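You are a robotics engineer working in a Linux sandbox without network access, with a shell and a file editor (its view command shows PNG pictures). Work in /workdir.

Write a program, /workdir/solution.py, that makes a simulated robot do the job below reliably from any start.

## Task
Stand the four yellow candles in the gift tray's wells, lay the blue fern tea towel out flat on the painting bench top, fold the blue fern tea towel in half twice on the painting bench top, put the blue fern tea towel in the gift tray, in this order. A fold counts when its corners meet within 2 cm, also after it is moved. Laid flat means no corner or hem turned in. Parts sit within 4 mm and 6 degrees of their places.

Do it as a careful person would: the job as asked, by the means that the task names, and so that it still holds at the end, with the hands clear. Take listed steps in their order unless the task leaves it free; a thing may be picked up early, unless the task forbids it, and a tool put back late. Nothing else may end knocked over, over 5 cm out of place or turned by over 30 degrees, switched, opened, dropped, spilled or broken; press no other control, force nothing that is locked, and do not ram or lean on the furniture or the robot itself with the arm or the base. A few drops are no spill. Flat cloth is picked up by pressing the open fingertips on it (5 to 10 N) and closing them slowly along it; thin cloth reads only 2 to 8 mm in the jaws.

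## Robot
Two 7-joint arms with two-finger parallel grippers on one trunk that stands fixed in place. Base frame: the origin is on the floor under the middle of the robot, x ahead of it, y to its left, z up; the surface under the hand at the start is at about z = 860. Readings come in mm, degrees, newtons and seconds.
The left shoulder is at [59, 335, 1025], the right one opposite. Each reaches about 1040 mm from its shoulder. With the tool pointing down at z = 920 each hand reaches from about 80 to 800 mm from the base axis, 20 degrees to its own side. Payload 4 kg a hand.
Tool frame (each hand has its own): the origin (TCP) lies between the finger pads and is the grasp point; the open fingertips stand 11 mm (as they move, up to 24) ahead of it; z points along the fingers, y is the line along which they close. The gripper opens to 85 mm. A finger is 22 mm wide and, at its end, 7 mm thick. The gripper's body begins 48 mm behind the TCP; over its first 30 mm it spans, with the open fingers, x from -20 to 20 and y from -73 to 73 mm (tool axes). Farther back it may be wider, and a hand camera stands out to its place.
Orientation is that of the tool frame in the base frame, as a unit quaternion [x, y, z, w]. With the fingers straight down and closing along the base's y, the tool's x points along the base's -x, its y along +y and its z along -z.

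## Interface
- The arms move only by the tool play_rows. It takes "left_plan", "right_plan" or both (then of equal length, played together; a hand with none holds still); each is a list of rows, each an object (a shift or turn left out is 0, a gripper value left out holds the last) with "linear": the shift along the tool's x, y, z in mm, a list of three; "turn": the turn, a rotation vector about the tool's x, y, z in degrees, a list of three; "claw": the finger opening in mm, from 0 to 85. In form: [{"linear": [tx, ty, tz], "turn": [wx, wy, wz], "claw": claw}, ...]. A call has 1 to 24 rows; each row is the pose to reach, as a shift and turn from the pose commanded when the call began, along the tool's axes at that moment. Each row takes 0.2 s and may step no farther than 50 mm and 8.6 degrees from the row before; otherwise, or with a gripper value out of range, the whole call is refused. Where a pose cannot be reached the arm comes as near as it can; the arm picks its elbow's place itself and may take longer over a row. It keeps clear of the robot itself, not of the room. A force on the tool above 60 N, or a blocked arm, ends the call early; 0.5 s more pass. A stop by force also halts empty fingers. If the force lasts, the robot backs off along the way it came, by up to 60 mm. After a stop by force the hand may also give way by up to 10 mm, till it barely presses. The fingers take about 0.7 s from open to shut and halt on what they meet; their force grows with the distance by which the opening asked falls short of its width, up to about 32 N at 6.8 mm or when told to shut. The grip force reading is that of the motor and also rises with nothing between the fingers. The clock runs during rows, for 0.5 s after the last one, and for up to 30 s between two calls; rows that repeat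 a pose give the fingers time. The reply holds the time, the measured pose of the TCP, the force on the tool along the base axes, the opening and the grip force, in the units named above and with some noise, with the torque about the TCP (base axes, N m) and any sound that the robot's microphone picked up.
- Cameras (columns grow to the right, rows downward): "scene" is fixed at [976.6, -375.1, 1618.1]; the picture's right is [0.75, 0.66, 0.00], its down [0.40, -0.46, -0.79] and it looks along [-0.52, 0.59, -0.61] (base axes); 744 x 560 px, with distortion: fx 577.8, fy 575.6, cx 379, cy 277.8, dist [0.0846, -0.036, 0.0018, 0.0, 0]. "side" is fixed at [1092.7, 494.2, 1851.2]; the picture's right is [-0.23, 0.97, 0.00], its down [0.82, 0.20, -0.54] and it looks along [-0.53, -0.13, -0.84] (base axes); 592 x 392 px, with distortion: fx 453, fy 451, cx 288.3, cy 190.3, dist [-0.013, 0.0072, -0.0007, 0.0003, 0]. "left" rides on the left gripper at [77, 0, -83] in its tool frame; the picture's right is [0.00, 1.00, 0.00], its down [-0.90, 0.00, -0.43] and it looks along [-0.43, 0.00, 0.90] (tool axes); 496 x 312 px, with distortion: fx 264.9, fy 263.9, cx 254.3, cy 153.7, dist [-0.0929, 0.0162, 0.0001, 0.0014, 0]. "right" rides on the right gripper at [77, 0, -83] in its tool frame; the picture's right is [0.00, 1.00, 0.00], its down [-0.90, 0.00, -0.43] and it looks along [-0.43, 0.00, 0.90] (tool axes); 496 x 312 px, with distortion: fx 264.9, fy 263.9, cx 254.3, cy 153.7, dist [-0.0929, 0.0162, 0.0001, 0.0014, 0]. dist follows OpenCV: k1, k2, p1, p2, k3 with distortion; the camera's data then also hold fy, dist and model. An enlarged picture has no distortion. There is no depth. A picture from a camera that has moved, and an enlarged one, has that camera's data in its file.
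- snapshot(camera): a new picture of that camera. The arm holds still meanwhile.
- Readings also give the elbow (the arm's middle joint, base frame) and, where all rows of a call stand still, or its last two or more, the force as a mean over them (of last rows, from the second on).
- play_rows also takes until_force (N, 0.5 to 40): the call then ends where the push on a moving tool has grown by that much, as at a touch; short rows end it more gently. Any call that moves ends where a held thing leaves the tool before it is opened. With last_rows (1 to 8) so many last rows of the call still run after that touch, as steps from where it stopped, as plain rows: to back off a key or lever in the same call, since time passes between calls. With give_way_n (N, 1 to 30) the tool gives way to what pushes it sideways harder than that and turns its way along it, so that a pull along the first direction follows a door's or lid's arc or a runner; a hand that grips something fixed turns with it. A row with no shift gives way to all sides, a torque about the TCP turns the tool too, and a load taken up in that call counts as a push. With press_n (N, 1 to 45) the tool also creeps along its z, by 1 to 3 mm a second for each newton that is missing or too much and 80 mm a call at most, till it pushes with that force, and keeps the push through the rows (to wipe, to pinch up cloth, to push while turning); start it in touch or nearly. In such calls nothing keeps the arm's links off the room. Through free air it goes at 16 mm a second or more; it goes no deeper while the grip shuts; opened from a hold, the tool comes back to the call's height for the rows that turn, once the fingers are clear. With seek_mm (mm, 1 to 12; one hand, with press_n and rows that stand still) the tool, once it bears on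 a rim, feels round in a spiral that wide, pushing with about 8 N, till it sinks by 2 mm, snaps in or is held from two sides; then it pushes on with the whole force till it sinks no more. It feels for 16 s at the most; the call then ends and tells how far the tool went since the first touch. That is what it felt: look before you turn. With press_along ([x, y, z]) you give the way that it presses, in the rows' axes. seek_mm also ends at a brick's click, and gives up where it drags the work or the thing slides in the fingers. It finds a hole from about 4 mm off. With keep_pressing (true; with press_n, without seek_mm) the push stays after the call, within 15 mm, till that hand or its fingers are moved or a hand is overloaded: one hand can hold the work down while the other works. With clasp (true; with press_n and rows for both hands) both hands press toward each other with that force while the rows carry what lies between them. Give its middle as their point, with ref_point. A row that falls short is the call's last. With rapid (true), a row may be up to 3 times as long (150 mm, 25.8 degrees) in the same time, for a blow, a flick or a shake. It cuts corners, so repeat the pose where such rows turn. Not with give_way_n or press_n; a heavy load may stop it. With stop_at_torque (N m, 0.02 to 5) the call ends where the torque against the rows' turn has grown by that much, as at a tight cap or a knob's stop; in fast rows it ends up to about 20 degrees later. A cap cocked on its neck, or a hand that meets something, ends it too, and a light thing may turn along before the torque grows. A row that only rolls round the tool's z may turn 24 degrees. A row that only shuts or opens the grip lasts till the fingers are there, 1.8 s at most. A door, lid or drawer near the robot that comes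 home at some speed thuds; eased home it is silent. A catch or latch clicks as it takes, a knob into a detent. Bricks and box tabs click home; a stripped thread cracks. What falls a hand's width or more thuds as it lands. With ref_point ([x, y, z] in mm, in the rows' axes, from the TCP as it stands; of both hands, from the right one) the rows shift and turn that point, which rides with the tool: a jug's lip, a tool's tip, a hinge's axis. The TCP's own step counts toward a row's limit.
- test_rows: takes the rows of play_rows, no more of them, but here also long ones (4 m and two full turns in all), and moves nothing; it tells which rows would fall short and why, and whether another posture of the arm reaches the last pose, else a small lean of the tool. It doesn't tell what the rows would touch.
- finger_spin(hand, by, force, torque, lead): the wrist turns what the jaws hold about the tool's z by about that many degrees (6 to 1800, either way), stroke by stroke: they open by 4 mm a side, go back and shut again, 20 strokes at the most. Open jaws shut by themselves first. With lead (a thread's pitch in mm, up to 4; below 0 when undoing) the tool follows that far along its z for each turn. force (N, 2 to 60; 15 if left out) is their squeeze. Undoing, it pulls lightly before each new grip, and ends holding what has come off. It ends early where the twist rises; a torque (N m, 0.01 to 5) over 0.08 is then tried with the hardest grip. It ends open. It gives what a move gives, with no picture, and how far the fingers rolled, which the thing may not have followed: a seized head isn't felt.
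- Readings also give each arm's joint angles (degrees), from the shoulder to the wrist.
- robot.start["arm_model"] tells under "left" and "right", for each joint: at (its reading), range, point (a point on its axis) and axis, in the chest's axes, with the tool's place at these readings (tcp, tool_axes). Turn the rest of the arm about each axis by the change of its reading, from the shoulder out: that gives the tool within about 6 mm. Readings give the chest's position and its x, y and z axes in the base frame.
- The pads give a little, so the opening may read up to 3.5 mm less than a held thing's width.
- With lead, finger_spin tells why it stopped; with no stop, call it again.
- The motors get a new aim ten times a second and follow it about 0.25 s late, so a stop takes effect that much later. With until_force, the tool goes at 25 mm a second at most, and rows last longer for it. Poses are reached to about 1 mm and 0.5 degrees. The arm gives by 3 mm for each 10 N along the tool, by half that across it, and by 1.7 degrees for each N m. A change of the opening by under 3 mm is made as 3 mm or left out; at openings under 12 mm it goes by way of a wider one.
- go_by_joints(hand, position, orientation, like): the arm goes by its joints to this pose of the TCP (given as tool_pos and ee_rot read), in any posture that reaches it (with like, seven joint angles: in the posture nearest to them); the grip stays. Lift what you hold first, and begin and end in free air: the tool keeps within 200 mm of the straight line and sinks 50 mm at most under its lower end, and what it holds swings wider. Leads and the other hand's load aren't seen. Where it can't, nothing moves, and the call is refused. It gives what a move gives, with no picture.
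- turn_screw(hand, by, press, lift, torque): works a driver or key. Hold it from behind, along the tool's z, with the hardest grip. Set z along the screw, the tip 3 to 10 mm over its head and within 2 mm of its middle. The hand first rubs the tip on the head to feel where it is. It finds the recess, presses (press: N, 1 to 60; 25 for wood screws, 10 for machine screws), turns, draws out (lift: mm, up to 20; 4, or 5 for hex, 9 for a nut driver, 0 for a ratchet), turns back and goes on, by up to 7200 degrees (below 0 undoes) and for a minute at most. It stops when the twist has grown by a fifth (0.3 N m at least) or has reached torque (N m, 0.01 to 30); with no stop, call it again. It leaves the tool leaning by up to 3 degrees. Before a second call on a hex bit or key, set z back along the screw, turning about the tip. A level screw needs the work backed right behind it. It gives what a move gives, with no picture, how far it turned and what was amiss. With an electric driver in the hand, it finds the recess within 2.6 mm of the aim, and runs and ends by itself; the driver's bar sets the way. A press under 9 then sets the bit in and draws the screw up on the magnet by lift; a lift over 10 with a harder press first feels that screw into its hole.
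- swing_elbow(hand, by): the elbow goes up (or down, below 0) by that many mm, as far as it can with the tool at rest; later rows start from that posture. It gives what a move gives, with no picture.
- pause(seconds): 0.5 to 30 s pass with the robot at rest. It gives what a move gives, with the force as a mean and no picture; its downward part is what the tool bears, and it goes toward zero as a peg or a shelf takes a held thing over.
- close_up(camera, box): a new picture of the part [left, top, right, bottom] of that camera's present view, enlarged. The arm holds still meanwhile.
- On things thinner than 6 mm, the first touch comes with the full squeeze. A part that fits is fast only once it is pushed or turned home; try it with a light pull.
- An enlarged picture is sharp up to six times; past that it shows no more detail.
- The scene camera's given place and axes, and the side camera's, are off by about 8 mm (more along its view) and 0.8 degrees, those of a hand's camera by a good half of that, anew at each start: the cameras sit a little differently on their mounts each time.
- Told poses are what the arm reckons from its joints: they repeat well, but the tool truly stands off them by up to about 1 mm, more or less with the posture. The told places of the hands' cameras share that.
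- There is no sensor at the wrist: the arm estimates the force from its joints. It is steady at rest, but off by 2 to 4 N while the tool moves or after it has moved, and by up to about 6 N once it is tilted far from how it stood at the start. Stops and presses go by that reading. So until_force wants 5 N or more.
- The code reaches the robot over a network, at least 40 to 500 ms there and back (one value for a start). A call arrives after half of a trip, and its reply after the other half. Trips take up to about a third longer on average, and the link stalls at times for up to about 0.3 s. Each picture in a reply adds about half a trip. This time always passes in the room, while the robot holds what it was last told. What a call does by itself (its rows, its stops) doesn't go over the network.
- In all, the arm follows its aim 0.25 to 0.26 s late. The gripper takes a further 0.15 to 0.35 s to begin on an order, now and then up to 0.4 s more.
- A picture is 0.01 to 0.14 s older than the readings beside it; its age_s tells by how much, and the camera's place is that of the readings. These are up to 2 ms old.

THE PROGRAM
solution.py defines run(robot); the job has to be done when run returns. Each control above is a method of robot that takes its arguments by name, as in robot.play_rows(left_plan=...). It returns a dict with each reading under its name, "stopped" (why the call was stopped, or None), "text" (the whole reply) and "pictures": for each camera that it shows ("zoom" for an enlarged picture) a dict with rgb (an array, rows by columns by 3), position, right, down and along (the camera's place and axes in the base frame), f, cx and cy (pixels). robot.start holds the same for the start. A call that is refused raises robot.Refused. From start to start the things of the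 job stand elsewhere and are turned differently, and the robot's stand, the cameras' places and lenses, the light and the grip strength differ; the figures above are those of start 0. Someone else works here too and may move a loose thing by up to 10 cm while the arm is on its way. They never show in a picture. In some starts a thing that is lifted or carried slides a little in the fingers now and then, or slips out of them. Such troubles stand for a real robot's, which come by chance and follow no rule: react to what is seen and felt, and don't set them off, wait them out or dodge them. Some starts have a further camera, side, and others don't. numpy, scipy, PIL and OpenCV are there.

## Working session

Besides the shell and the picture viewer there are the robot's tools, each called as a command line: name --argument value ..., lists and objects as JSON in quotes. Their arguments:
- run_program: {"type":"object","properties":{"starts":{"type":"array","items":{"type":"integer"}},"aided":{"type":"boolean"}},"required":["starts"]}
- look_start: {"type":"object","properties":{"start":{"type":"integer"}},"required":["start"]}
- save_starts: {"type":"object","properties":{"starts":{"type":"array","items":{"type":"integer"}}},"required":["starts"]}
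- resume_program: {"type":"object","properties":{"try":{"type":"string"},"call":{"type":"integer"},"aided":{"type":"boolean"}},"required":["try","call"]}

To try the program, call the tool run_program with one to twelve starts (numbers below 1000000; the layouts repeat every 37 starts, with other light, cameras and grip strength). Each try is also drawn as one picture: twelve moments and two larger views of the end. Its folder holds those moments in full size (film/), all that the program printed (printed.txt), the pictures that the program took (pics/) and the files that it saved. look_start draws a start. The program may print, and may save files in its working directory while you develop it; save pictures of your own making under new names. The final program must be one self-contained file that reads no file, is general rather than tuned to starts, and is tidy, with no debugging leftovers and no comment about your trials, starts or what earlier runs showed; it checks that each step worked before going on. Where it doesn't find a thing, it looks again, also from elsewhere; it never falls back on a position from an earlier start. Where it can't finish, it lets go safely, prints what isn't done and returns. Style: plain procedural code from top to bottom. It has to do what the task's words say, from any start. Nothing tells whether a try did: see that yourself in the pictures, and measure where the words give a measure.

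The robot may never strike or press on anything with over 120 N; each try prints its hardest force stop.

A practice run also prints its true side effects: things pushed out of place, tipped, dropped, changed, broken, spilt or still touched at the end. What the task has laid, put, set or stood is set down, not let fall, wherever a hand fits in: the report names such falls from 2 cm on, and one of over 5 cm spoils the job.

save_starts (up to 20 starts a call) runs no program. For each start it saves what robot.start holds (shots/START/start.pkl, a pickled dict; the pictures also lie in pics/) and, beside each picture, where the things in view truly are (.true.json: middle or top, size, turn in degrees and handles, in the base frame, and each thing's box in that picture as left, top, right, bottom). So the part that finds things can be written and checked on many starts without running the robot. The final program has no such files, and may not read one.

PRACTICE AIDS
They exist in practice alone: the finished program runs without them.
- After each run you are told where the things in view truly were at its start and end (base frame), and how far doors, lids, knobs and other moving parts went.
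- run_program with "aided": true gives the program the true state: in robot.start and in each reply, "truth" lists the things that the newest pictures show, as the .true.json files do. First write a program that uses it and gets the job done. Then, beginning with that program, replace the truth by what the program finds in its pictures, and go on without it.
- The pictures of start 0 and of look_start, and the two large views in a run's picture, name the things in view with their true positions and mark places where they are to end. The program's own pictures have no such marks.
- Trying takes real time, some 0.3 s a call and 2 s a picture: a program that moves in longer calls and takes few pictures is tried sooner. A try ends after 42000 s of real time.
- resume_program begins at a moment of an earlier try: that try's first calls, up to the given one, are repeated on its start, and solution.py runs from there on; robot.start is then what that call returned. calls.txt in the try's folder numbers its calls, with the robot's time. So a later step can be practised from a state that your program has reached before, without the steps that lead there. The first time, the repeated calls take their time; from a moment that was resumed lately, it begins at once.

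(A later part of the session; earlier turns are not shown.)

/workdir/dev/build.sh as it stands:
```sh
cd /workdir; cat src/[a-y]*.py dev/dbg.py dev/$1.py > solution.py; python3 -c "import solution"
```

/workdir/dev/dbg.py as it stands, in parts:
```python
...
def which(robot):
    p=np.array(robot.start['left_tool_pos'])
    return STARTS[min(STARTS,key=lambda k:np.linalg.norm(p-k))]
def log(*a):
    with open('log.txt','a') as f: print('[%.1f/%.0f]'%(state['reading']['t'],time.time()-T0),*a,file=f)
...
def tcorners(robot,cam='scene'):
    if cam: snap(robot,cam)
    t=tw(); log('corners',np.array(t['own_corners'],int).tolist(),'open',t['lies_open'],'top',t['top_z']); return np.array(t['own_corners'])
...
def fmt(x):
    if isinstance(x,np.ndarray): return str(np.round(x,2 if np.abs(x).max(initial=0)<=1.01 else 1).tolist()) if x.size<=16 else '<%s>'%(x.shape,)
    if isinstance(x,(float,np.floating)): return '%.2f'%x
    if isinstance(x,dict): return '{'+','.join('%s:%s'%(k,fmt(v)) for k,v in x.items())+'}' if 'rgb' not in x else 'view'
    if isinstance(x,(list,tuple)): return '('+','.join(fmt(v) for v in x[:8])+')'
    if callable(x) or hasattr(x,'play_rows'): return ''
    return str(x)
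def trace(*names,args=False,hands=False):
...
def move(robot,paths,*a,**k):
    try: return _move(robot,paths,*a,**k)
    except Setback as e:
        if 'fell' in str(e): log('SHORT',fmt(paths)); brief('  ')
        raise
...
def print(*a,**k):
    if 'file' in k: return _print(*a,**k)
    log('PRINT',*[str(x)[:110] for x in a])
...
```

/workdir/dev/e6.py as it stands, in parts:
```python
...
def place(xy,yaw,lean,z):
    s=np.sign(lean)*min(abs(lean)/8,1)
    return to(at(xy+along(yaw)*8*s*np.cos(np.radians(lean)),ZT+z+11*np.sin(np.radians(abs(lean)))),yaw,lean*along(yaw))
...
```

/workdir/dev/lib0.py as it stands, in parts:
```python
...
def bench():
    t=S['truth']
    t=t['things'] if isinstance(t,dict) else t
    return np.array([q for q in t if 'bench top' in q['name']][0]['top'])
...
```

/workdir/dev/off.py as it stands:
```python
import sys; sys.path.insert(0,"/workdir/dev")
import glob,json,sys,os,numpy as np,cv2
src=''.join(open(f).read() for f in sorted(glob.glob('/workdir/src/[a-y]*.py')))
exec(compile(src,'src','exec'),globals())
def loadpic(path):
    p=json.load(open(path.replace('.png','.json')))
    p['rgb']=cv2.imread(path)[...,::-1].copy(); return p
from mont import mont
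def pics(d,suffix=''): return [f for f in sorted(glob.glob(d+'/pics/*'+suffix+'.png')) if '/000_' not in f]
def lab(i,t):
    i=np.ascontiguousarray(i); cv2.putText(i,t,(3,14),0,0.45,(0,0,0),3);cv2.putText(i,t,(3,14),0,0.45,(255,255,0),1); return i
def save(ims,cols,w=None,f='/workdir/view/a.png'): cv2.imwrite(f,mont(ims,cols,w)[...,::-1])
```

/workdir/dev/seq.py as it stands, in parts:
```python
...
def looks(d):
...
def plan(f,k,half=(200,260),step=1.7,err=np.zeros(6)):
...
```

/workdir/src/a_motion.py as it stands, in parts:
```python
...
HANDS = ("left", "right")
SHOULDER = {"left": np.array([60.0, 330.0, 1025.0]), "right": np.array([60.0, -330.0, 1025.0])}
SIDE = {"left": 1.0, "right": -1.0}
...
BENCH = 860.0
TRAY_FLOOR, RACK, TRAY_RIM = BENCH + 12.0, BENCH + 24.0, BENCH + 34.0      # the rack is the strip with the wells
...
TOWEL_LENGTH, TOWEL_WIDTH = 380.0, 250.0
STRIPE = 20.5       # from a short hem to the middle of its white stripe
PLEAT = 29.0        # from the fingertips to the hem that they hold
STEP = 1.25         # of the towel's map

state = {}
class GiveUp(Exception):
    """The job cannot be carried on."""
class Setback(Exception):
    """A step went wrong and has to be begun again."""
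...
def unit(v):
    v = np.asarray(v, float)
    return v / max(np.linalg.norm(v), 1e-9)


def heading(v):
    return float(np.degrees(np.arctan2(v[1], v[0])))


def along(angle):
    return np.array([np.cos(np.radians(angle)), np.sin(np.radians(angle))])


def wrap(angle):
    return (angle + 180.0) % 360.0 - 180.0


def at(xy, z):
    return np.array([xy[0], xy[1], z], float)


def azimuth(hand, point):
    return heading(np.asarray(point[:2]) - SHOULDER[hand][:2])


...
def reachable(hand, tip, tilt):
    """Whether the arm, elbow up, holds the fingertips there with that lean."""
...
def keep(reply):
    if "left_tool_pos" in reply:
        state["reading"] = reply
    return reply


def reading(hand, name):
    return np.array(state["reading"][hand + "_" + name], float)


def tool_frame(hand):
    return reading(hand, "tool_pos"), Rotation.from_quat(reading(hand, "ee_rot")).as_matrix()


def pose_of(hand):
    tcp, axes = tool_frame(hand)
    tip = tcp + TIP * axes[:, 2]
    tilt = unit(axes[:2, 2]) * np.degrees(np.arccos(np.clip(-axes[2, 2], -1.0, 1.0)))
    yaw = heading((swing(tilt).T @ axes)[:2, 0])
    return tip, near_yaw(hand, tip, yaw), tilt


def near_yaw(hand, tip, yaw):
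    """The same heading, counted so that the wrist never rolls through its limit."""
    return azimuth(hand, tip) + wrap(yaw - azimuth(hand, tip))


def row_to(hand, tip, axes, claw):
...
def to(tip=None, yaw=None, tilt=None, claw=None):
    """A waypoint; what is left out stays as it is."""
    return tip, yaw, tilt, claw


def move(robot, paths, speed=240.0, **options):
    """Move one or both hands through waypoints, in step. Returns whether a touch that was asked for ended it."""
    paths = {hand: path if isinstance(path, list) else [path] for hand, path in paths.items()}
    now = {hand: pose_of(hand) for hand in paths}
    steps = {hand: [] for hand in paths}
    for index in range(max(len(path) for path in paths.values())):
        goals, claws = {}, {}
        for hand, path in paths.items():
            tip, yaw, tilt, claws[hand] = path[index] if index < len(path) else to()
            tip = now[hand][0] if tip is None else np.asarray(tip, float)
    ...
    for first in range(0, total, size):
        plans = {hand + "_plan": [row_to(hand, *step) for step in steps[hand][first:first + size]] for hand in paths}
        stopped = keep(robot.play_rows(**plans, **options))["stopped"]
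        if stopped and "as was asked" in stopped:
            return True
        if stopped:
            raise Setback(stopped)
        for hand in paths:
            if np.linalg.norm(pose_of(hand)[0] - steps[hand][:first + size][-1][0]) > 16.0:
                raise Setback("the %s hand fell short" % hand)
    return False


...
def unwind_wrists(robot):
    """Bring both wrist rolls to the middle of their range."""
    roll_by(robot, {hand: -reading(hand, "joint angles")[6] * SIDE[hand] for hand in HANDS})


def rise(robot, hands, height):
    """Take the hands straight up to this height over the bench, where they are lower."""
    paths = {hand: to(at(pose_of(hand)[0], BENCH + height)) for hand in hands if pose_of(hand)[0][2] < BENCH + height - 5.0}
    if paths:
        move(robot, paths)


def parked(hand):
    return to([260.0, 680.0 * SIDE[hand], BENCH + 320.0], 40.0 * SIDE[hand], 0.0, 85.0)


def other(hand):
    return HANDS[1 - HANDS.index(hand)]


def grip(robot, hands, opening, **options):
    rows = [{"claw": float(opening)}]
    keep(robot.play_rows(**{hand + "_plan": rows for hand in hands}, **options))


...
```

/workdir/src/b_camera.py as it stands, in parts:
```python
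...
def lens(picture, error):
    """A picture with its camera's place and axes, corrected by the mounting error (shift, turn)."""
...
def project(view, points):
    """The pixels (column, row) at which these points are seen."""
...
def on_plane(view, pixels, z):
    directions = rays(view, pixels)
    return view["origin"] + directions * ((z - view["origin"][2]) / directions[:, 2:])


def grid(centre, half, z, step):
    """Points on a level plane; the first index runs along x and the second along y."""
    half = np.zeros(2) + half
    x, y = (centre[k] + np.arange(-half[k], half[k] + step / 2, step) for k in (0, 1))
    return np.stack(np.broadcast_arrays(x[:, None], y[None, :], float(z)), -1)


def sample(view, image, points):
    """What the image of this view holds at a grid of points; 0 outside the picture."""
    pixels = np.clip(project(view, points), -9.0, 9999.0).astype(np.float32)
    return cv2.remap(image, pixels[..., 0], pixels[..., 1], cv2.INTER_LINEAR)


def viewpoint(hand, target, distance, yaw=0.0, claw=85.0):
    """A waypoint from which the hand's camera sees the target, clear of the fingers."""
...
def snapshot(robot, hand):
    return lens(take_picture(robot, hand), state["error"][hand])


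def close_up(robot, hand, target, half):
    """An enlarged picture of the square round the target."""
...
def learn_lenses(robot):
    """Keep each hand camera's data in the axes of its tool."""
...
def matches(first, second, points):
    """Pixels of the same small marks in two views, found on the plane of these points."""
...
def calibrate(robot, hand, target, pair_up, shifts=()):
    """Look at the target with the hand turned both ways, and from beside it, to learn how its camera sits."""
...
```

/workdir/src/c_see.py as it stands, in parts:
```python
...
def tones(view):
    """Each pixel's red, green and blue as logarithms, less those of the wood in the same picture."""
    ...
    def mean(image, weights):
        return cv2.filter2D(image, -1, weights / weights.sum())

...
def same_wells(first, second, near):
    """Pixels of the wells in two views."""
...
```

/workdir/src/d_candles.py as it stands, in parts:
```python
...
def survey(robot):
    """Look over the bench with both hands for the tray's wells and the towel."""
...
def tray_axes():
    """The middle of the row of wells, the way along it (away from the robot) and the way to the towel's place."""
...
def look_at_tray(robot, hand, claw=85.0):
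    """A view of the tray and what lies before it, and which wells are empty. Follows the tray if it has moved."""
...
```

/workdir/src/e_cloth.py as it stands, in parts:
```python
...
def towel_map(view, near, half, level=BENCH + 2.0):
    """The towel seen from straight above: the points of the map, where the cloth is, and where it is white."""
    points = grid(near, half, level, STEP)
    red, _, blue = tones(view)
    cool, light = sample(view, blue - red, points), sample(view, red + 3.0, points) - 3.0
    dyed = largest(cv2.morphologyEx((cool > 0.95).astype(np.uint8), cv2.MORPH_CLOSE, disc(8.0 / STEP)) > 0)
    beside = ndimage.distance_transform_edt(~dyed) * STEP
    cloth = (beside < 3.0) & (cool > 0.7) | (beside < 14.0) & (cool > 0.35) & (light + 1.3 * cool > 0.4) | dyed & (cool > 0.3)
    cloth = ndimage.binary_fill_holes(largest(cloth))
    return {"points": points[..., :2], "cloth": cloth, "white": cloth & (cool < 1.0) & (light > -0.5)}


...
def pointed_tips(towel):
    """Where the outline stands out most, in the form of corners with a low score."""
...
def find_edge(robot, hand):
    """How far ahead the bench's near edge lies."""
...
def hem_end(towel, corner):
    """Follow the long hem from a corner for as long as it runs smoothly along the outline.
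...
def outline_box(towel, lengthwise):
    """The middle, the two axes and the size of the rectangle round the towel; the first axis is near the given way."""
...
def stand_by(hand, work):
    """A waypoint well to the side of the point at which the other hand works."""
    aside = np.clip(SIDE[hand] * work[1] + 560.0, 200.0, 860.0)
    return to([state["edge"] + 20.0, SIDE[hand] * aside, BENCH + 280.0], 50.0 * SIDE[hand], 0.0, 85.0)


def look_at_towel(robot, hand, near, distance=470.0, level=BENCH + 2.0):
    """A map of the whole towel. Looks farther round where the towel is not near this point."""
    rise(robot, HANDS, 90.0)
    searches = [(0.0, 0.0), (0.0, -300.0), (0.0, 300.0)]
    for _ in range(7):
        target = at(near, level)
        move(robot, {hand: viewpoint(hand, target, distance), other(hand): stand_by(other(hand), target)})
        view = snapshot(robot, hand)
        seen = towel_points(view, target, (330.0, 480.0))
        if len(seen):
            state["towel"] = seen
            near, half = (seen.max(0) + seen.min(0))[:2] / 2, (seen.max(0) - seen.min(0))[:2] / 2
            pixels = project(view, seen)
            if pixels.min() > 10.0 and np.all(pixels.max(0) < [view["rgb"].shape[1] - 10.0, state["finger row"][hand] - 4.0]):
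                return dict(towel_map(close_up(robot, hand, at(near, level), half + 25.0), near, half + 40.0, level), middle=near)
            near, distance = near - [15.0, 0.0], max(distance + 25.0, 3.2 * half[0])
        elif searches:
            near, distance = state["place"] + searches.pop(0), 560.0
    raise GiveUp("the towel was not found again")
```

```bash
cd /workdir; python3 - <<'EOF'
s=open('src/a_motion.py').read()
s=s.replace('''def move(robot, paths, speed=240.0, **options):
    """Move one or both hands through waypoints, in step. Returns whether a touch that was asked for ended it."""''','''def move(robot, paths, speed=240.0, within=16.0, **options):
    """Move one or both hands through waypoints, in step. Returns whether a touch that was asked for ended it."""''')
s=s.replace("[-1][0]) > 16.0:","[-1][0]) > within:")
s=s.replace("PLEAT = 29.0 ","PLEAT = 32.0 ")
s=s.replace("STEP = 1.25 ","GATHER = 16.0       # a pinch draws the rest of the cloth this far toward the hem\nSTEP = 1.25 ")
open('src/a_motion.py','w').write(s)

s=open('src/e_cloth.py').read()
s=s.replace('''def look_at_towel(robot, hand, near, distance=470.0, level=BENCH + 2.0):''','''def come_to(robot, hand, waypoint, work, within=16.0):
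    """Bring one hand to its work, with the other out of its way."""
    rise(robot, HANDS, 100.0)
    aside = {other(hand): stand_by(other(hand), work)}
    if SIDE[hand] * (waypoint[0][1] - pose_of(other(hand))[0][1]) < 380.0:
        move(robot, aside, within=80.0)
    move(robot, {hand: waypoint, **aside}, within=within)


def look_at_towel(robot, hand, near, distance=470.0, level=BENCH + 2.0):''')
s=s.replace('''    rise(robot, HANDS, 90.0)
    searches''','''    searches''')
s=s.replace('''        move(robot, {hand: viewpoint(hand, target, distance), other(hand): stand_by(other(hand), target)})
''','''        come_to(robot, hand, viewpoint(hand, target, distance), target, 150.0)
''')
s=s.replace('''                return dict(towel_map(close_up(robot, hand, at(near, level), half + 25.0), near, half + 40.0, level), middle=near)''',
'''                return towel_map(close_up(robot, hand, at(near, level), half + 25.0), near, half + 40.0, level)''')
s=s.replace('''    return {"points": points[..., :2], "cloth": cloth, "white": cloth & (cool < 1.0) & (light > -0.5)}''',
'''    return {"points": points[..., :2], "cloth": cloth, "white": cloth & (cool < 1.0) & (light > -0.5), "middle": near,
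            "level": level, "open": cloth.sum() * STEP ** 2 / (TOWEL_LENGTH * TOWEL_WIDTH)}''')
s=s.replace('''"""The towel seen from straight above: the points of the map, where the cloth is, and where it is white."""''',
'''"""The towel seen from straight above: the map's points, where cloth is, where it is white, and the share that lies open."""''')
s+='''

def check_unmoved(robot, hand, towel, point):
    """From above the point, compare the towel's outline there with its map."""
    view = snapshot(robot, hand)
    points = np.dstack([towel["points"], np.full(towel["cloth"].shape, towel["level"])])
    near = (np.linalg.norm(towel["points"] - point, axis=2) < 110.0) & (project(view, points)[..., 1] < state["finger row"][hand] - 4.0)
    inside = ndimage.distance_transform_edt(towel["cloth"]) * STEP > 8.0
    outside = ndimage.distance_transform_edt(~towel["cloth"]) * STEP > 8.0
    red, _, cool = tones(view)
    cool = sample(view, cool - red + 3.0, points) - 3.0
    if (near & (inside & (np.abs(cool) < 0.2) | outside & (cool > 0.95))).sum() * STEP ** 2 > 300.0:
        raise Setback("the towel has been moved")
'''
open('src/e_cloth.py','w').write(s)
EOF
cat > src/f_towel.py <<'EOF'


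# ---------------------------------------------------------------- pinching cloth
# A hold is (point, yaw, cant). At a hem, the outer finger stands on the bench and gathers all layers; the cant,
# a lean toward the cloth, keeps it down there. With both fingers on the cloth only the top layer is taken.

def lean_for(hand, point, yaw):
    """The least lean about the fingers' closing line with which the hand reaches this point of the bench."""
    way = along(yaw) * np.sign(along(yaw) @ along(azimuth(hand, point)))
    lean = next((lean for lean in range(0, 40, 2) if reachable(hand, at(point, BENCH + 15.0), lean * way)), 40.0)
    return lean * way


def on_cloth(hand, hold, height, claw=None):
    """A waypoint with the fingertips' lowest edge this high over the hold."""
    point, yaw, cant = hold
    tilt = lean_for(hand, point, yaw)
    lean = np.linalg.norm(tilt)
    return to(at(point + unit(tilt) * min(lean, 8.0), BENCH + height + 11.0 * np.sin(np.radians(lean))), yaw, tilt + cant, claw)


def corner_hold(hand, corner, end, turn, top_only):
    """The cost and the hold with which this hand best takes a corner that is then carried to the end and turned by that much.

    The pleat is best along the long hem, with the camera outward."""
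    hems = np.array([corner["long"], corner["short"]])
    pleats = [((1.0, 0.0), (22.0, 14.0), (0.0, 1.0), 6.0 * ("tip" in corner)), ((1.0, 1.0), (23.0, 23.0), (0.3, 0.3), 5.0 * ("tip" not in corner)),
              ((0.0, 1.0), (14.0, 22.0), (1.0, 0.0), 7.0), ((-1.0, 1.0), (14.0, 14.0), (0.7, 0.7), 9.0)]
    holds = []
    for way, insets, inward, cost in pleats:
        point = corner["place"] + (insets + 17.0 * top_only * np.array(inward)) @ hems
        for yaw, extra in ((heading(way @ hems) + 180.0, 0.0), (heading(way @ hems), 3.0)):
            yaw = near_yaw(hand, point, yaw)
            wound = max(abs(yaw - azimuth(hand, point)), abs(yaw + turn - azimuth(hand, end)))
            lean = np.linalg.norm(lean_for(hand, point, yaw))
            holds.append((cost + extra + 0.6 * lean + 1.5 * max(lean - 16.0, 0.0) + max(wound - 145.0, 0.0),
                          (point, yaw, 1.5 * (not top_only) * (inward @ hems))))
    return min(holds, key=lambda hold: hold[0])


def holding(hands=HANDS):
    return [hand for hand in hands if 0.6 < reading(hand, "finger_gap") < 25.0]


def check_hold(hands):
    if len(holding(hands)) < len(hands):
        raise Setback("the cloth is not in the fingers")


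def hover(robot, holds, claw):
    """Bring the hands over their holds."""
    if len(holds) == 2:
        rise(robot, HANDS, 100.0)
        move(robot, {hand: on_cloth(hand, hold, 130.0, claw) for hand, hold in holds.items()})
    else:
        (hand, hold), = holds.items()
        come_to(robot, hand, on_cloth(hand, hold, 130.0, claw), hold[0])


def pinch(robot, holds, towel=None):
    """Press the open fingertips on the cloth, and shut them along it. Given a map, first sees that it still holds good."""
    hover(robot, holds, 50.0)
    hand = list(holds)[-1]
    if towel is not None:
        check_unmoved(robot, hand, towel, holds[hand][0])
    floor = 0.0 if towel is None else towel["level"] - BENCH - 2.0
    move(robot, {hand: [on_cloth(hand, hold, floor + height) for height in (25.0, 3.0)] for hand, hold in holds.items()})
    keep(robot.play_rows(**{hand + "_plan": [{}, {}, {}, {"claw": 0.0}] for hand in holds}, press_n=9.5))
    check_hold(list(holds))


def press_hems(robot, ways, level=BENCH):
    """Let go, and stroke down the hem that each pinch leaves standing this way from the fingertips."""
    tips = {hand: pose_of(hand)[0][:2] for hand in ways}
    grip(robot, list(ways), 50.0)
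    move(robot, {hand: to(at(tips[hand], level + 34.0)) for hand in ways})
    grip(robot, list(ways), 0.0)
    move(robot, {hand: [to(at(tips[hand] + ahead * way, level + height)) for ahead, height in ((-2.0, 15.0), (13.0, 11.0), (23.0, 4.0))]
                 for hand, way in ways.items()}, speed=60.0)
    keep(robot.play_rows(**{hand + "_plan": [{}] * 6 for hand in ways}, press_n=7.0))


def abandon(robot):
    """After a setback: bring what the hands hold in the air down on the bench, and let go."""
    tips = {hand: pose_of(hand)[0] for hand in holding()}
    if any(tip[2] > BENCH + 30.0 or tip[0] < state["edge"] + 20.0 for tip in tips.values()):
        shift = state["place"] - np.mean(list(tips.values()), axis=0)[:2]
        heights = {hand: max(tip[2], BENCH + 120.0) for hand, tip in tips.items()}
        move(robot, {hand: [to(at(tip, heights[hand])), to(at(tip[:2] + shift - [60.0, 0.0], heights[hand])),
                            to(at(tip[:2] + shift + [110.0, 0.0], BENCH + 15.0))] for hand, tip in tips.items()}, within=80.0)
    grip(robot, HANDS, 60.0)


# ---------------------------------------------------------------- laying the towel flat

def drag(robot, towel, corners, let_go, may_slide):
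    """Draw a corner along the bench, so that the cloth opens behind it. Returns where it was left.

    A corner that lies the wrong way round for that is first lifted till the towel hangs free."""
    toward_tray = np.sign(state["tray side"][1])
    plans = []
    for way, lifted in [(toward_tray, True)] + [(1.0, False), (-1.0, False)] * may_slide:
        for corner in corners + pointed_tips(towel):
            turn = wrap(-90.0 * way - heading(corner["long"] + corner["short"]))
            hem_side = along(heading(corner["long"]) + turn)[0] * ("tip" not in corner)
            end = state["place"] + [-55.0 * hem_side, state["room"][way]]
            travel = min(way * (end - towel["middle"])[1], 400.0)
            worth = 50.0 * corner["score"] + (0.0 if lifted else 0.12 * travel - 0.1 * abs(turn) - 0.6 * max(abs(turn) - 70.0, 0.0))
            worth -= 25.0 * any(np.linalg.norm(corner["place"] - place) < 60.0 for place in let_go)
            worth -= 100.0 * (corner["place"][0] < state["edge"] + 10.0)
            top = at(state["place"] + [0.0, state["room"][way] - 480.0 * way], BENCH + 400.0)
            for hand in HANDS:
                cost, hold = corner_hold(hand, corner, end, turn, lifted and towel["open"] < 0.56)
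                far = max(np.linalg.norm(end - SHOULDER[hand][:2]) - 700.0, 0.0)
                far += 4.0 * lifted * max(np.linalg.norm((top - SHOULDER[hand])[:2]) - 650.0, 0.0)
                plans.append((worth - cost - 0.05 * far, hand, hold, turn, end, top if lifted else None))
    _, hand, hold, turn, end, top = max(plans, key=lambda plan: plan[0])
    pinch(robot, {hand: hold})
    point, yaw = hold[0], hold[1] + turn
    before = end - 130.0 * unit(end - (towel["middle"] if top is None else top[:2]))
    if top is None:
        path = [to(at(point + 40.0 * unit(before - point), BENCH + 60.0))]
    else:
        path = [to(at(point, BENCH + 90.0)), to(at((point + towel["middle"]) / 2, BENCH + 330.0)), to(top, yaw, 0.0)]
    outermost = max(point, end, key=lambda place: -SIDE[hand] * place[1])
    move(robot, {hand: path, other(hand): stand_by(other(hand), outermost)}, speed=200.0, within=60.0)
    move(robot, {hand: [to(at(before, BENCH + 55.0), yaw, 0.0), to(at(end, BENCH + 7.0), yaw, 0.0)]}, speed=200.0)
    grip(robot, [hand], 50.0)
    return [end]


def hem_pairs(towel, corners, let_go):
    """Pairs of places that may lie on one long hem, each with a measure of doubt."""
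    tips = [tip for tip in pointed_tips(towel) if any(np.linalg.norm(tip["place"] - place) < 50.0 for place in let_go)
            and all(np.linalg.norm(tip["place"] - corner["place"]) > 40.0 for corner in corners)]
    for corner in corners:
        end = hem_end(towel, corner)
        met = [second for second in corners if np.linalg.norm(second["place"] - end["place"]) < 30.0 and second["long"] @ end["long"] > 0.7]
        doubt = 0.25 * max(TOWEL_LENGTH - 10.0 - end["length"], 0.0) + 25.0 * (1.0 - corner["score"])
        if met:
            yield corner, met[0], doubt + 25.0 * (1.0 - met[0]["score"])
        elif end["length"] > 315.0:
            yield corner, end, doubt + 22.0
        for second in corners + tips:
            toward = second["place"] - corner["place"]
            if "tip" in second:
                hems = [along(heading(second["long"] + second["short"]) + side) for side in (45.0, -45.0)]
                long, short = sorted(hems, key=lambda way: way @ toward)
                second = dict(second, long=long, short=short)
            askew = abs(wrap(heading(corner["long"]) - heading(toward))) + abs(wrap(heading(second["long"]) - heading(-toward)))
            yield corner, second, 8.0 + 0.5 * askew + 25.0 * (2.0 - corner["score"] - max(second["score"], 0.7))


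def long_hem(towel, corners, let_go):
    """How both hands best take one long hem: each hand's hold and turn. None where no such hem shows."""
    plans = []
    for *pair, doubt in hem_pairs(towel, [corner for corner in corners if corner["score"] > 0.6], let_go):
        pair = dict(zip(HANDS, sorted(pair, key=lambda corner: -corner["place"][1])))
        hem = pair["left"]["place"] - pair["right"]["place"]
        if not 255.0 < np.linalg.norm(hem) < 465.0 or hem[1] < 140.0:
            continue
        doubt += 25.0 * all(any(np.linalg.norm(corner["place"] - place) < 60.0 for place in let_go) for corner in pair.values())
        holds = {}
        for hand, corner in pair.items():
            turn = wrap(-90.0 * SIDE[hand] - heading(corner["long"]))
            cost, hold = corner_hold(hand, corner, state["place"] + [0.0, SIDE[hand] * 180.0], turn, 0.46 < towel["open"] < 0.56)
            doubt += 0.7 * cost + 100.0 * (hold[0][0] < state["edge"] + 16.0)
            holds[hand] = hold, turn
        plans.append((doubt, holds))
    doubt, holds = min(plans, key=lambda plan: plan[0], default=(np.inf, None))
    return holds if doubt < 72.0 else None


def lay(robot, holds):
    """Hang the towel taut from both hands, and draw it over the bench's near edge onto the top. Returns where they left it."""
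    edge, middle = state["edge"], state["place"][1]
    points = {hand: hold[0] for hand, (hold, _) in holds.items()}

    def both(*places):
        return {hand: [to([edge + ahead, middle + SIDE[hand] * width / 2, BENCH + height], hold[1] + turn, 0.0)
                       for ahead, width, height in places] for hand, (hold, turn) in holds.items()}

    pinch(robot, {hand: hold for hand, (hold, _) in holds.items()})
    width = np.clip(0.93 * np.linalg.norm(points["left"] - points["right"]), 205.0, 360.0)
    move(robot, {hand: [to(at(points[hand], BENCH + 60.0)), *path] for hand, path in both((100.0, width, 270.0)).items()})
    check_hold(HANDS)
    move(robot, both((100.0, 430.0, 270.0)), speed=14.0, until_force=5.5)
    check_hold(HANDS)
    width = pose_of("left")[0][1] - pose_of("right")[0][1] - 6.0
    move(robot, both((-40.0, width, 280.0), (-40.0, width, 110.0), (30.0, width, 60.0), (190.0, width, 35.0), (260.0, width, 6.0)), speed=200.0)
    ends = [pose_of(hand)[0][:2] + [PLEAT, 0.0] for hand in HANDS]
    press_hems(robot, {hand: along(0.0) for hand in HANDS})
    return ends


def spread_corners(towel, corners):
    """Where the towel lies spread and square to the robot: its near and its far pair of corners, left first. Otherwise None."""
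    corners = sorted([corner for corner in corners if corner["score"] > 0.6][:4], key=lambda corner: -corner["place"][1])
    if len(corners) < 4 or towel["open"] < 0.88:
        return None
    pairs = list(zip(*(sorted(side, key=lambda corner: corner["place"][0]) for side in (corners[:2], corners[2:]))))
    near, far = np.array([[corner["place"] for corner in pair] for pair in pairs])
    if np.linalg.norm(far - near, axis=1).min() < TOWEL_WIDTH - 18.0 or abs(heading(near[0] + far[0] - near[1] - far[1]) - 90.0) > 20.0:
        return None
    return pairs if near[:, 0].min() > state["edge"] + 12.0 else None


def unevenness(pair):
    """By how much a long hem falls short of its length, or its corners of lying flat."""
    short = TOWEL_LENGTH - np.linalg.norm(pair[0]["place"] - pair[1]["place"])
    return max(short, 100.0 * (1.0 - min(corner["score"] for corner in pair)))


def smooth(robot, pair):
    """Stroke both corners of a long hem outward, and draw them apart till it is straight."""
    hem = pair[0]["place"] - pair[1]["place"]
    pull = max(TOWEL_LENGTH - np.linalg.norm(hem), 0.0) / 2 + 1.0

    def both(inset, height, shift=0.0):
        return {hand: on_cloth(hand, (corner["place"] + inset * (corner["long"] + corner["short"]) + SIDE[hand] * shift * unit(hem),
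                                      heading(SIDE[hand] * hem), 0.0), height, 0.0) for hand, corner in zip(HANDS, pair)}

    rise(robot, HANDS, 100.0)
    move(robot, both(45.0, 110.0))
    move(robot, both(45.0, 9.0))
    move(robot, both(13.0, 5.0), speed=60.0)
    rows = {hand: row_to(hand, pose_of(hand)[0] + at(SIDE[hand] * pull * unit(hem), 0.0), tool_frame(hand)[1], None) for hand in HANDS}
    keep(robot.play_rows(**{hand + "_plan": [{}] * 5 + [{"linear": [share * shift for shift in row["linear"]]} for share in (0.25, 0.5, 0.75, 1.0)]
                            for hand, row in rows.items()}, press_n=5.0))


def lay_flat(robot):
    """Spread the towel till it lies flat. Returns its map, and its near and far pair of corners."""
    let_go, near, slides, strokes = [], state["towel"].mean(0)[:2], 0, 0
    for _ in range(24):
        try:
            towel = look_at_towel(robot, state["towel hand"], near)
            corners = towel_corners(towel)
            pairs = spread_corners(towel, corners)
            if pairs is not None and towel["open"] > 0.965 and max(map(unevenness, pairs)) < 14.0 + 2.0 * strokes:
                return towel, *pairs
            if pairs is not None and strokes < 3:
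                strokes, near = strokes + 1, towel["middle"]
                smooth(robot, max(pairs, key=unevenness))
                continue
            holds, strokes = long_hem(towel, corners, let_go), 0
            if holds is None:
                let_go = drag(robot, towel, corners, let_go, slides == 0 or slides < 2 and towel["open"] > 0.56)
                near, slides = let_go[0] + 200.0 * unit(state["place"] - let_go[0]), (slides + 1) % 3
            else:
                let_go, near = lay(robot, holds), state["place"]
        except Setback as setback:
            print("Spreading the towel again:", setback)
            abandon(robot)
    raise GiveUp("the towel does not lie flat")


def find_room(robot):
    """Choose the place on the bench for spreading and folding: beside the tray, where both hands reach."""
    way = np.sign(state["tray side"][1])
    hand = state["towel hand"] = "right" if way > 0 else "left"
    rise(robot, HANDS, 150.0)
    move(robot, {other(hand): parked(other(hand))})
    if hand != state["tray hand"]:
        calibrate(robot, hand, at(state["towel"].mean(0), BENCH + 10.0),
                  lambda a, b: matches(a, b, grid(state["towel"].mean(0), 160.0, BENCH + 10.0, 1.0)))
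    state["edge"] = find_edge(robot, hand)
    tray = way * tray_axes()[0][1]
    apart = np.clip(tray, 347.0, 627.0)
    state["place"] = np.array([state["edge"] + 160.0, way * (tray - apart)])
    state["room"] = {way: way * min(apart - 200.0, 330.0), -way: -way * 280.0}


# ---------------------------------------------------------------- folding the towel and putting it in the tray

ARC = ((0.06, 0.3), (0.28, 0.8), (0.55, 1.0), (0.8, 0.62), (0.95, 0.22), (1.0, 0.0))      # shares of a fold's length and height


def carry_over(robot, starts, ends, height, arc):
    """Carry each hand's pinched hem along a part of the arc from its start to its end, each a point and a heading."""
    paths = {}
    for hand, (start, first_yaw) in starts.items():
        end, yaw = ends[hand]
        paths[hand] = [to(at(start + share * (end - start), BENCH + 8.0 + lift * height), first_yaw + share * wrap(yaw - first_yaw), 0.0)
                       for share, lift in arc]
    move(robot, paths, speed=150.0)
    check_hold(list(starts))


def corner_near(robot, hand, place):
    """The place of the flat corner that this hand's camera sees near this one."""
    corners = towel_corners(towel_map(snapshot(robot, hand), place, 70.0))
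    return next((corner["place"] for corner in corners if corner["score"] > 0.5 and np.linalg.norm(corner["place"] - place) < 22.0), place)


def fold_lengthwise(robot, towel, near, far):
    """With both hands, fold the near long hem onto the far one. Returns the middle of the strip and the way along it."""
    near, far = (np.array([corner["place"] for corner in pair]) for pair in (near, far))
    half = np.linalg.norm(near[0] - near[1]) / 2 - 22.0

    def beside(hem, offset):
        way = unit(hem[0] - hem[1])
        return {hand: (hem.mean(0) + SIDE[hand] * half * way + offset * along(heading(way) - 90.0), heading(SIDE[hand] * way)) for hand in HANDS}

    ahead = unit((far - near).sum(0))
    starts = beside(near, 14.0)
    pinch(robot, {hand: (*start, 1.5 * ahead) for hand, start in starts.items()}, towel)
    far = far - GATHER * ahead
    carry_over(robot, starts, beside(far, -PLEAT), 85.0, ARC[:3])
    far = np.array([corner_near(robot, hand, place) if hand in state["finger row"] else place for hand, place in zip(HANDS, far)])
    carry_over(robot, starts, beside(far, -PLEAT), 85.0, ARC[3:])
    press_hems(robot, {hand: ahead for hand in HANDS}, BENCH + 2.0)
    return far.mean(0) - TOWEL_WIDTH / 4 * ahead, unit(far[0] - far[1])


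def fold_across(robot, towel, middle, axes, size):
    """Fold the strip's end that is away from the tray onto its other end. Returns the middle and the way to the open end."""
    way = axes[0] * np.sign(axes[0] @ state["tray side"][:2])
    point, end = middle - (size[0] / 2 - 14.0) * way, middle + (size[0] / 2 - GATHER - PLEAT) * way
    hand = min(HANDS, key=lambda hand: np.linalg.norm([point, end] - SHOULDER[hand][:2], axis=1).max())
    yaw = heading(axes[1])
    pinch(robot, {hand: (point, yaw, 2.5 * way)}, towel)
    move(robot, {other(hand): stand_by(other(hand), max(point, end, key=lambda place: -SIDE[hand] * place[1]))})
    carry_over(robot, {hand: (point, yaw)}, {hand: (end, yaw)}, 125.0, ARC)
    press_hems(robot, {hand: way}, BENCH + 4.0)
    return middle + (TOWEL_LENGTH / 4 - GATHER) * way, way


def put_in_tray(robot, towel, middle, axes, size):
    """Take the folded towel by its open end, and draw it into the tray from the far side to the near."""
    hand, way = state["tray hand"], axes[0] * CARRY_END
    point, yaw = middle + (size[0] / 2 - 14.0) * way, heading(way) - 90.0 * np.sign(way[1])
    pinch(robot, {hand: (point, yaw, -4.0 * way)}, towel)
    move(robot, {hand: [to(at(point - 15.0 * way, BENCH + 60.0)), to(at(point - 70.0 * way, BENCH + 170.0)), to(at(point - 80.0 * way, BENCH + 290.0))],
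                 other(hand): parked(other(hand))}, speed=150.0)
    check_hold([hand])
    look_at_tray(robot, hand, None)
    wells, row, across = tray_axes()
    goal, yaw = (wells + 120.0 * across)[:2], yaw + wrap(heading(-row) - heading(way))
    end = goal - (size[0] / 2 - PLEAT) * row[:2]
    move(robot, {hand: to(at(goal + 80.0 * row[:2], BENCH + 290.0), yaw, 0.0)}, speed=150.0)
    check_hold([hand])
    move(robot, {hand: [to(at(end + ahead * row[:2], TRAY_FLOOR + height), yaw, 0.0)
                        for ahead, height in ((150.0, 175.0), (105.0, 125.0), (50.0, 70.0), (12.0, 25.0), (0.0, 10.0))]}, speed=100.0)
    grip(robot, [hand], 44.0)
    return goal, row[:2]
EOF
cat > dev/e9.py <<'EOF'
trace('mounting_error','outline_box','corner_near')
def gs(tag,hs): log(tag,*['%s z%.0f gap %.1f gf %.0f'%(h[0],pose_of(h)[0][2]-860,reading(h,'finger_gap'),reading(h,'grasp_force')) for h in hs])
_pinch=pinch
def pinch(robot,holds,*a):
    log('pinch',fmt({h:v[:2] for h,v in holds.items()}))
    try: _pinch(robot,holds,*a)
    finally: gs('  shut',holds)
_ph=press_hems
def press_hems(robot,ways,*a):
    log('  tips',fmt({h:pose_of(h)[0][:2] for h in ways})); _ph(robot,ways,*a)
_look=look_at_towel
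def look_at_towel(robot,hand,near,*a,**k):
    t=_look(robot,hand,near,*a,**k)
    log('SEE area %.3f'%t['open']); tcorners(robot,None)
    return t
_tc=towel_corners
def towel_corners(t):
    r=_tc(t); log('  seen',[(c['place'].round().astype(int).tolist(),round(c['score'],2)) for c in r if c['score']>.45]); return r
_sm=smooth
def smooth(robot,pair): log('smooth',fmt([c['place'] for c in pair])); _sm(robot,pair)
_mv=move
def move(robot,paths,*a,**k):
    r=_mv(robot,paths,*a,**k)
    if 'until_force' in k and len(paths)==2: gs('  taut %s W %.0f'%(r,pose_of('left')[0][1]-pose_of('right')[0][1]),HANDS)
    if k.get('within')==60. and len(list(paths.values())[0])==3: log('  lifted')
    return r
def setup(robot):
    keep(robot.start); learn_lenses(robot); unwind_wrists(robot)
    survey(robot)
    w=state['wells'].mean(0)
    state["tray side"]=unit(w-state['towel'].mean(0))
    h=state['tray hand']=min(HANDS, key=lambda hand: np.linalg.norm(w - SHOULDER[hand]))
    move(robot, {other(h): parked(other(h))})
    calibrate(robot, h, w, lambda a, b: same_wells(a, b, w), shifts=(120.0, -120.0))
    find_room(robot); log('room',fmt(state['place']))
def rest(robot):
    h=state['towel hand']
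    for k in range(2):
        flat=lay_flat(robot)
        try: log('FOLD1'); near,way=fold_lengthwise(robot,*flat); break
        except Setback as e: print(e); abandon(robot)
    else: return
    for name,step,dist,level in (('FOLD2',fold_across,400.,BENCH+3),('TRAY',put_in_tray,300.,BENCH+5)):
        for k in range(2):
            t=look_at_towel(robot,h,near,dist,level); box=outline_box(t,way)
            try: log(name); near,way=step(robot,t,*box); break
            except Setback as e: print(e); abandon(robot)
        else: return
    box=outline_box(look_at_towel(robot,state['tray hand'],near,330.,TRAY_FLOOR+6),way)
def run(robot):
    global VAR,CARRY_END
    VAR=which(robot); CARRY_END=1. if VAR%4<2 else -1.
    n=[0]; _fc=spread_corners
    def fc(*a):
        r=_fc(*a); n[0]+=1
        if r is None and n[0]>=9: raise GiveUp('enough')
        return r
    globals()['spread_corners']=fc
    try:
        setup(robot)
        rest(robot)
    except (GiveUp,Setback) as e: print(e)
EOF
sed -i "s/if 'fell' in str(e): log('SHORT',fmt(paths)); brief('  ')/if 'fell' in str(e): log('SHORT',fmt(paths)); brief('  '); log(state['reading']['text'][:400].replace('\\\\n',' '))/" dev/dbg.py; grep -n SHORT dev/dbg.py
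sh dev/build.sh e9
cat > dev/k4.py <<'EOF'
exec(open('/workdir/dev/seq.py').read().split("if __name__")[0])
class R: pass
def mk(d):
    L=open(d+'/log.txt').read(); err=np.array(ast.literal_eval(re.findall(r'mounting_error -> (\[.*\])',L)[-1]))
    pl=np.array(ast.literal_eval(re.search(r'room (\[.*\])',L).group(1)))
    return err,pl
ims=[]
for spec in sys.argv[1:]:
    d,idx=spec.split(':'); d='/workdir/runs/'+d; err,pl=mk(d)
    state['edge']=pl[0]-155; state['place']=pl; state['tray side']=np.array([0,1.,0]); state['room']={1.:147.,-1.:-280.}
    ks=looks(d); fs=pics(d,'_zoom')[-len(ks):]
    for i in (map(int,idx.split(',')) if idx else range(len(ks))):
        v=lens(loadpic(fs[i]),err); H,W=v['rgb'].shape[:2]; c=on_plane(v,[[W/2,H/2]],BENCH)[0][:2]
        t=towel_map(v,c,(260,300)); t['middle']=t['points'][t['cloth']].mean(0); cs=towel_corners(t)
        k=dict(ks[i]); p=spread_corners(t,cs); h=long_hem(t,cs,[])
        if p is not None: k['pinch']=[]; k['note']='spread %s'%[round(unevenness(x)) for x in p]
        elif h is not None: k['pinch']=[(n,*x[0][0],x[0][1]) for n,x in h.items()]; k['note']='lay'
        else:
            got=[]; paths=[]
            pinch=lambda r,h,*a: got.append(h); move=lambda r,p,**kk: paths.append(p); grip=lambda *a:None
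            e=drag(None,t,cs,[],True); k['pinch']=[(n,*x[0],x[1]) for n,x in got[0].items()]; k['note']='%s %s'%('lift' if len(list(paths[0].values())[0])==3 else 'slide',(e[0]-pl).round())
        ims.append(plan(fs[i],k,step=2.2,err=err))
save(ims,7)
EOF
python3 dev/k4.py 014_start13: 014_start17:0,1,2,3 014_start21: 014_start23: 014_start25: 014_start27: 014_start11: 014_start31:
```

```text
55:        if 'fell' in str(e): log('SHORT',fmt(paths)); brief('  '); log(state['reading']['text'][:400].replace('\n',' '))
```

View /workdir/view/a.png

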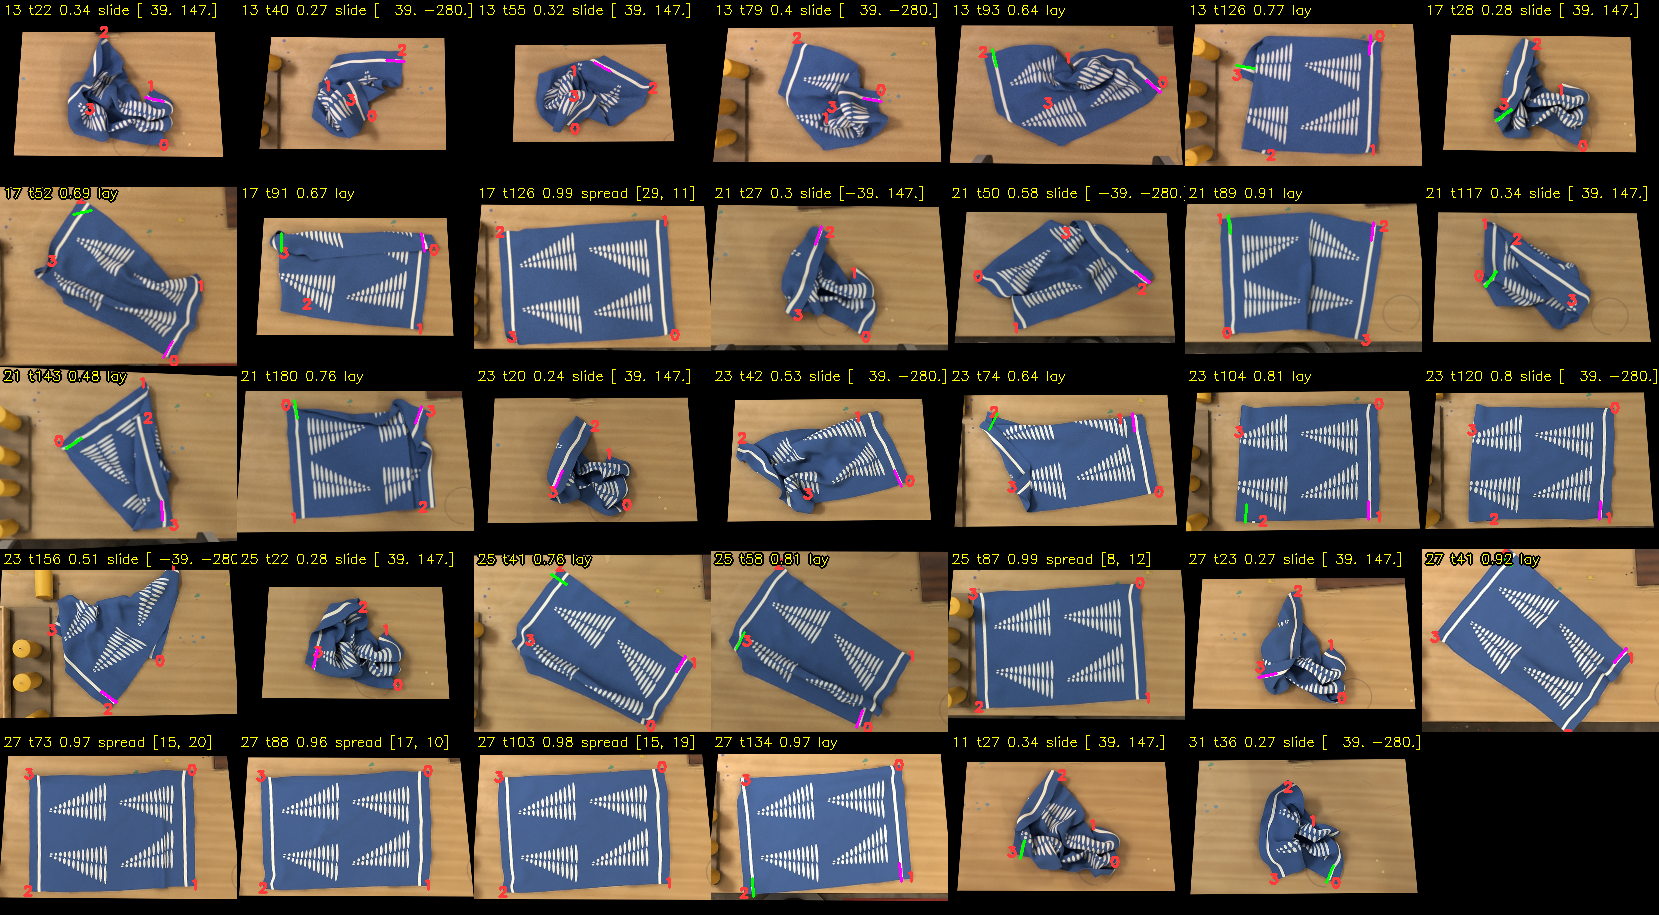

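```bash
cd /workdir; python3 - <<'EOF'
s=open('src/f_towel.py').read()
s=s.replace('''            travel = min(way * (end - towel["middle"])[1], 400.0)
            worth = 50.0 * corner["score"] + (0.0 if lifted else 0.12 * travel - 0.1 * abs(turn) - 0.6 * max(abs(turn) - 70.0, 0.0))
''','''            travel, lead = way * (np.array([end, corner["place"]]) - towel["middle"])[:, 1]
            worth = 50.0 * corner["score"]
            if not lifted:
                worth += 0.12 * min(travel, 400.0) + 0.4 * min(lead - 40.0, 0.0) - 0.1 * abs(turn) - 0.6 * max(abs(turn) - 70.0, 0.0)
''')
s=s.replace('''            holds.append((cost + extra + 0.6 * lean + 1.5 * max(lean - 16.0, 0.0) + max(wound - 145.0, 0.0),
''','''            extra += sum(15.0 for missed in state["missed"] if np.linalg.norm(missed - point) < 25.0)
            holds.append((cost + extra + 0.6 * lean + 1.5 * max(lean - 16.0, 0.0) + max(wound - 145.0, 0.0),
''')
s=s.replace('''press_n=9.5))
    check_hold(list(holds))''','''press_n=9.5))
    missed = [hold[0] for hand, hold in holds.items() if hand not in holding()]
    state["missed"] = state["missed"] + missed if missed else []
    check_hold(list(holds))''')
s=s.replace('''    state["room"] = {way''','''    state["missed"] = []
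    state["room"] = {way''')
open('src/f_towel.py','w').write(s)
s=open('dev/k4.py').read()
s=s.replace("state['place']=pl;","state['place']=pl; state['missed']=[];")
open('dev/k4.py','w').write(s)
EOF
sh dev/build.sh e9
```

```text
(no output)
```

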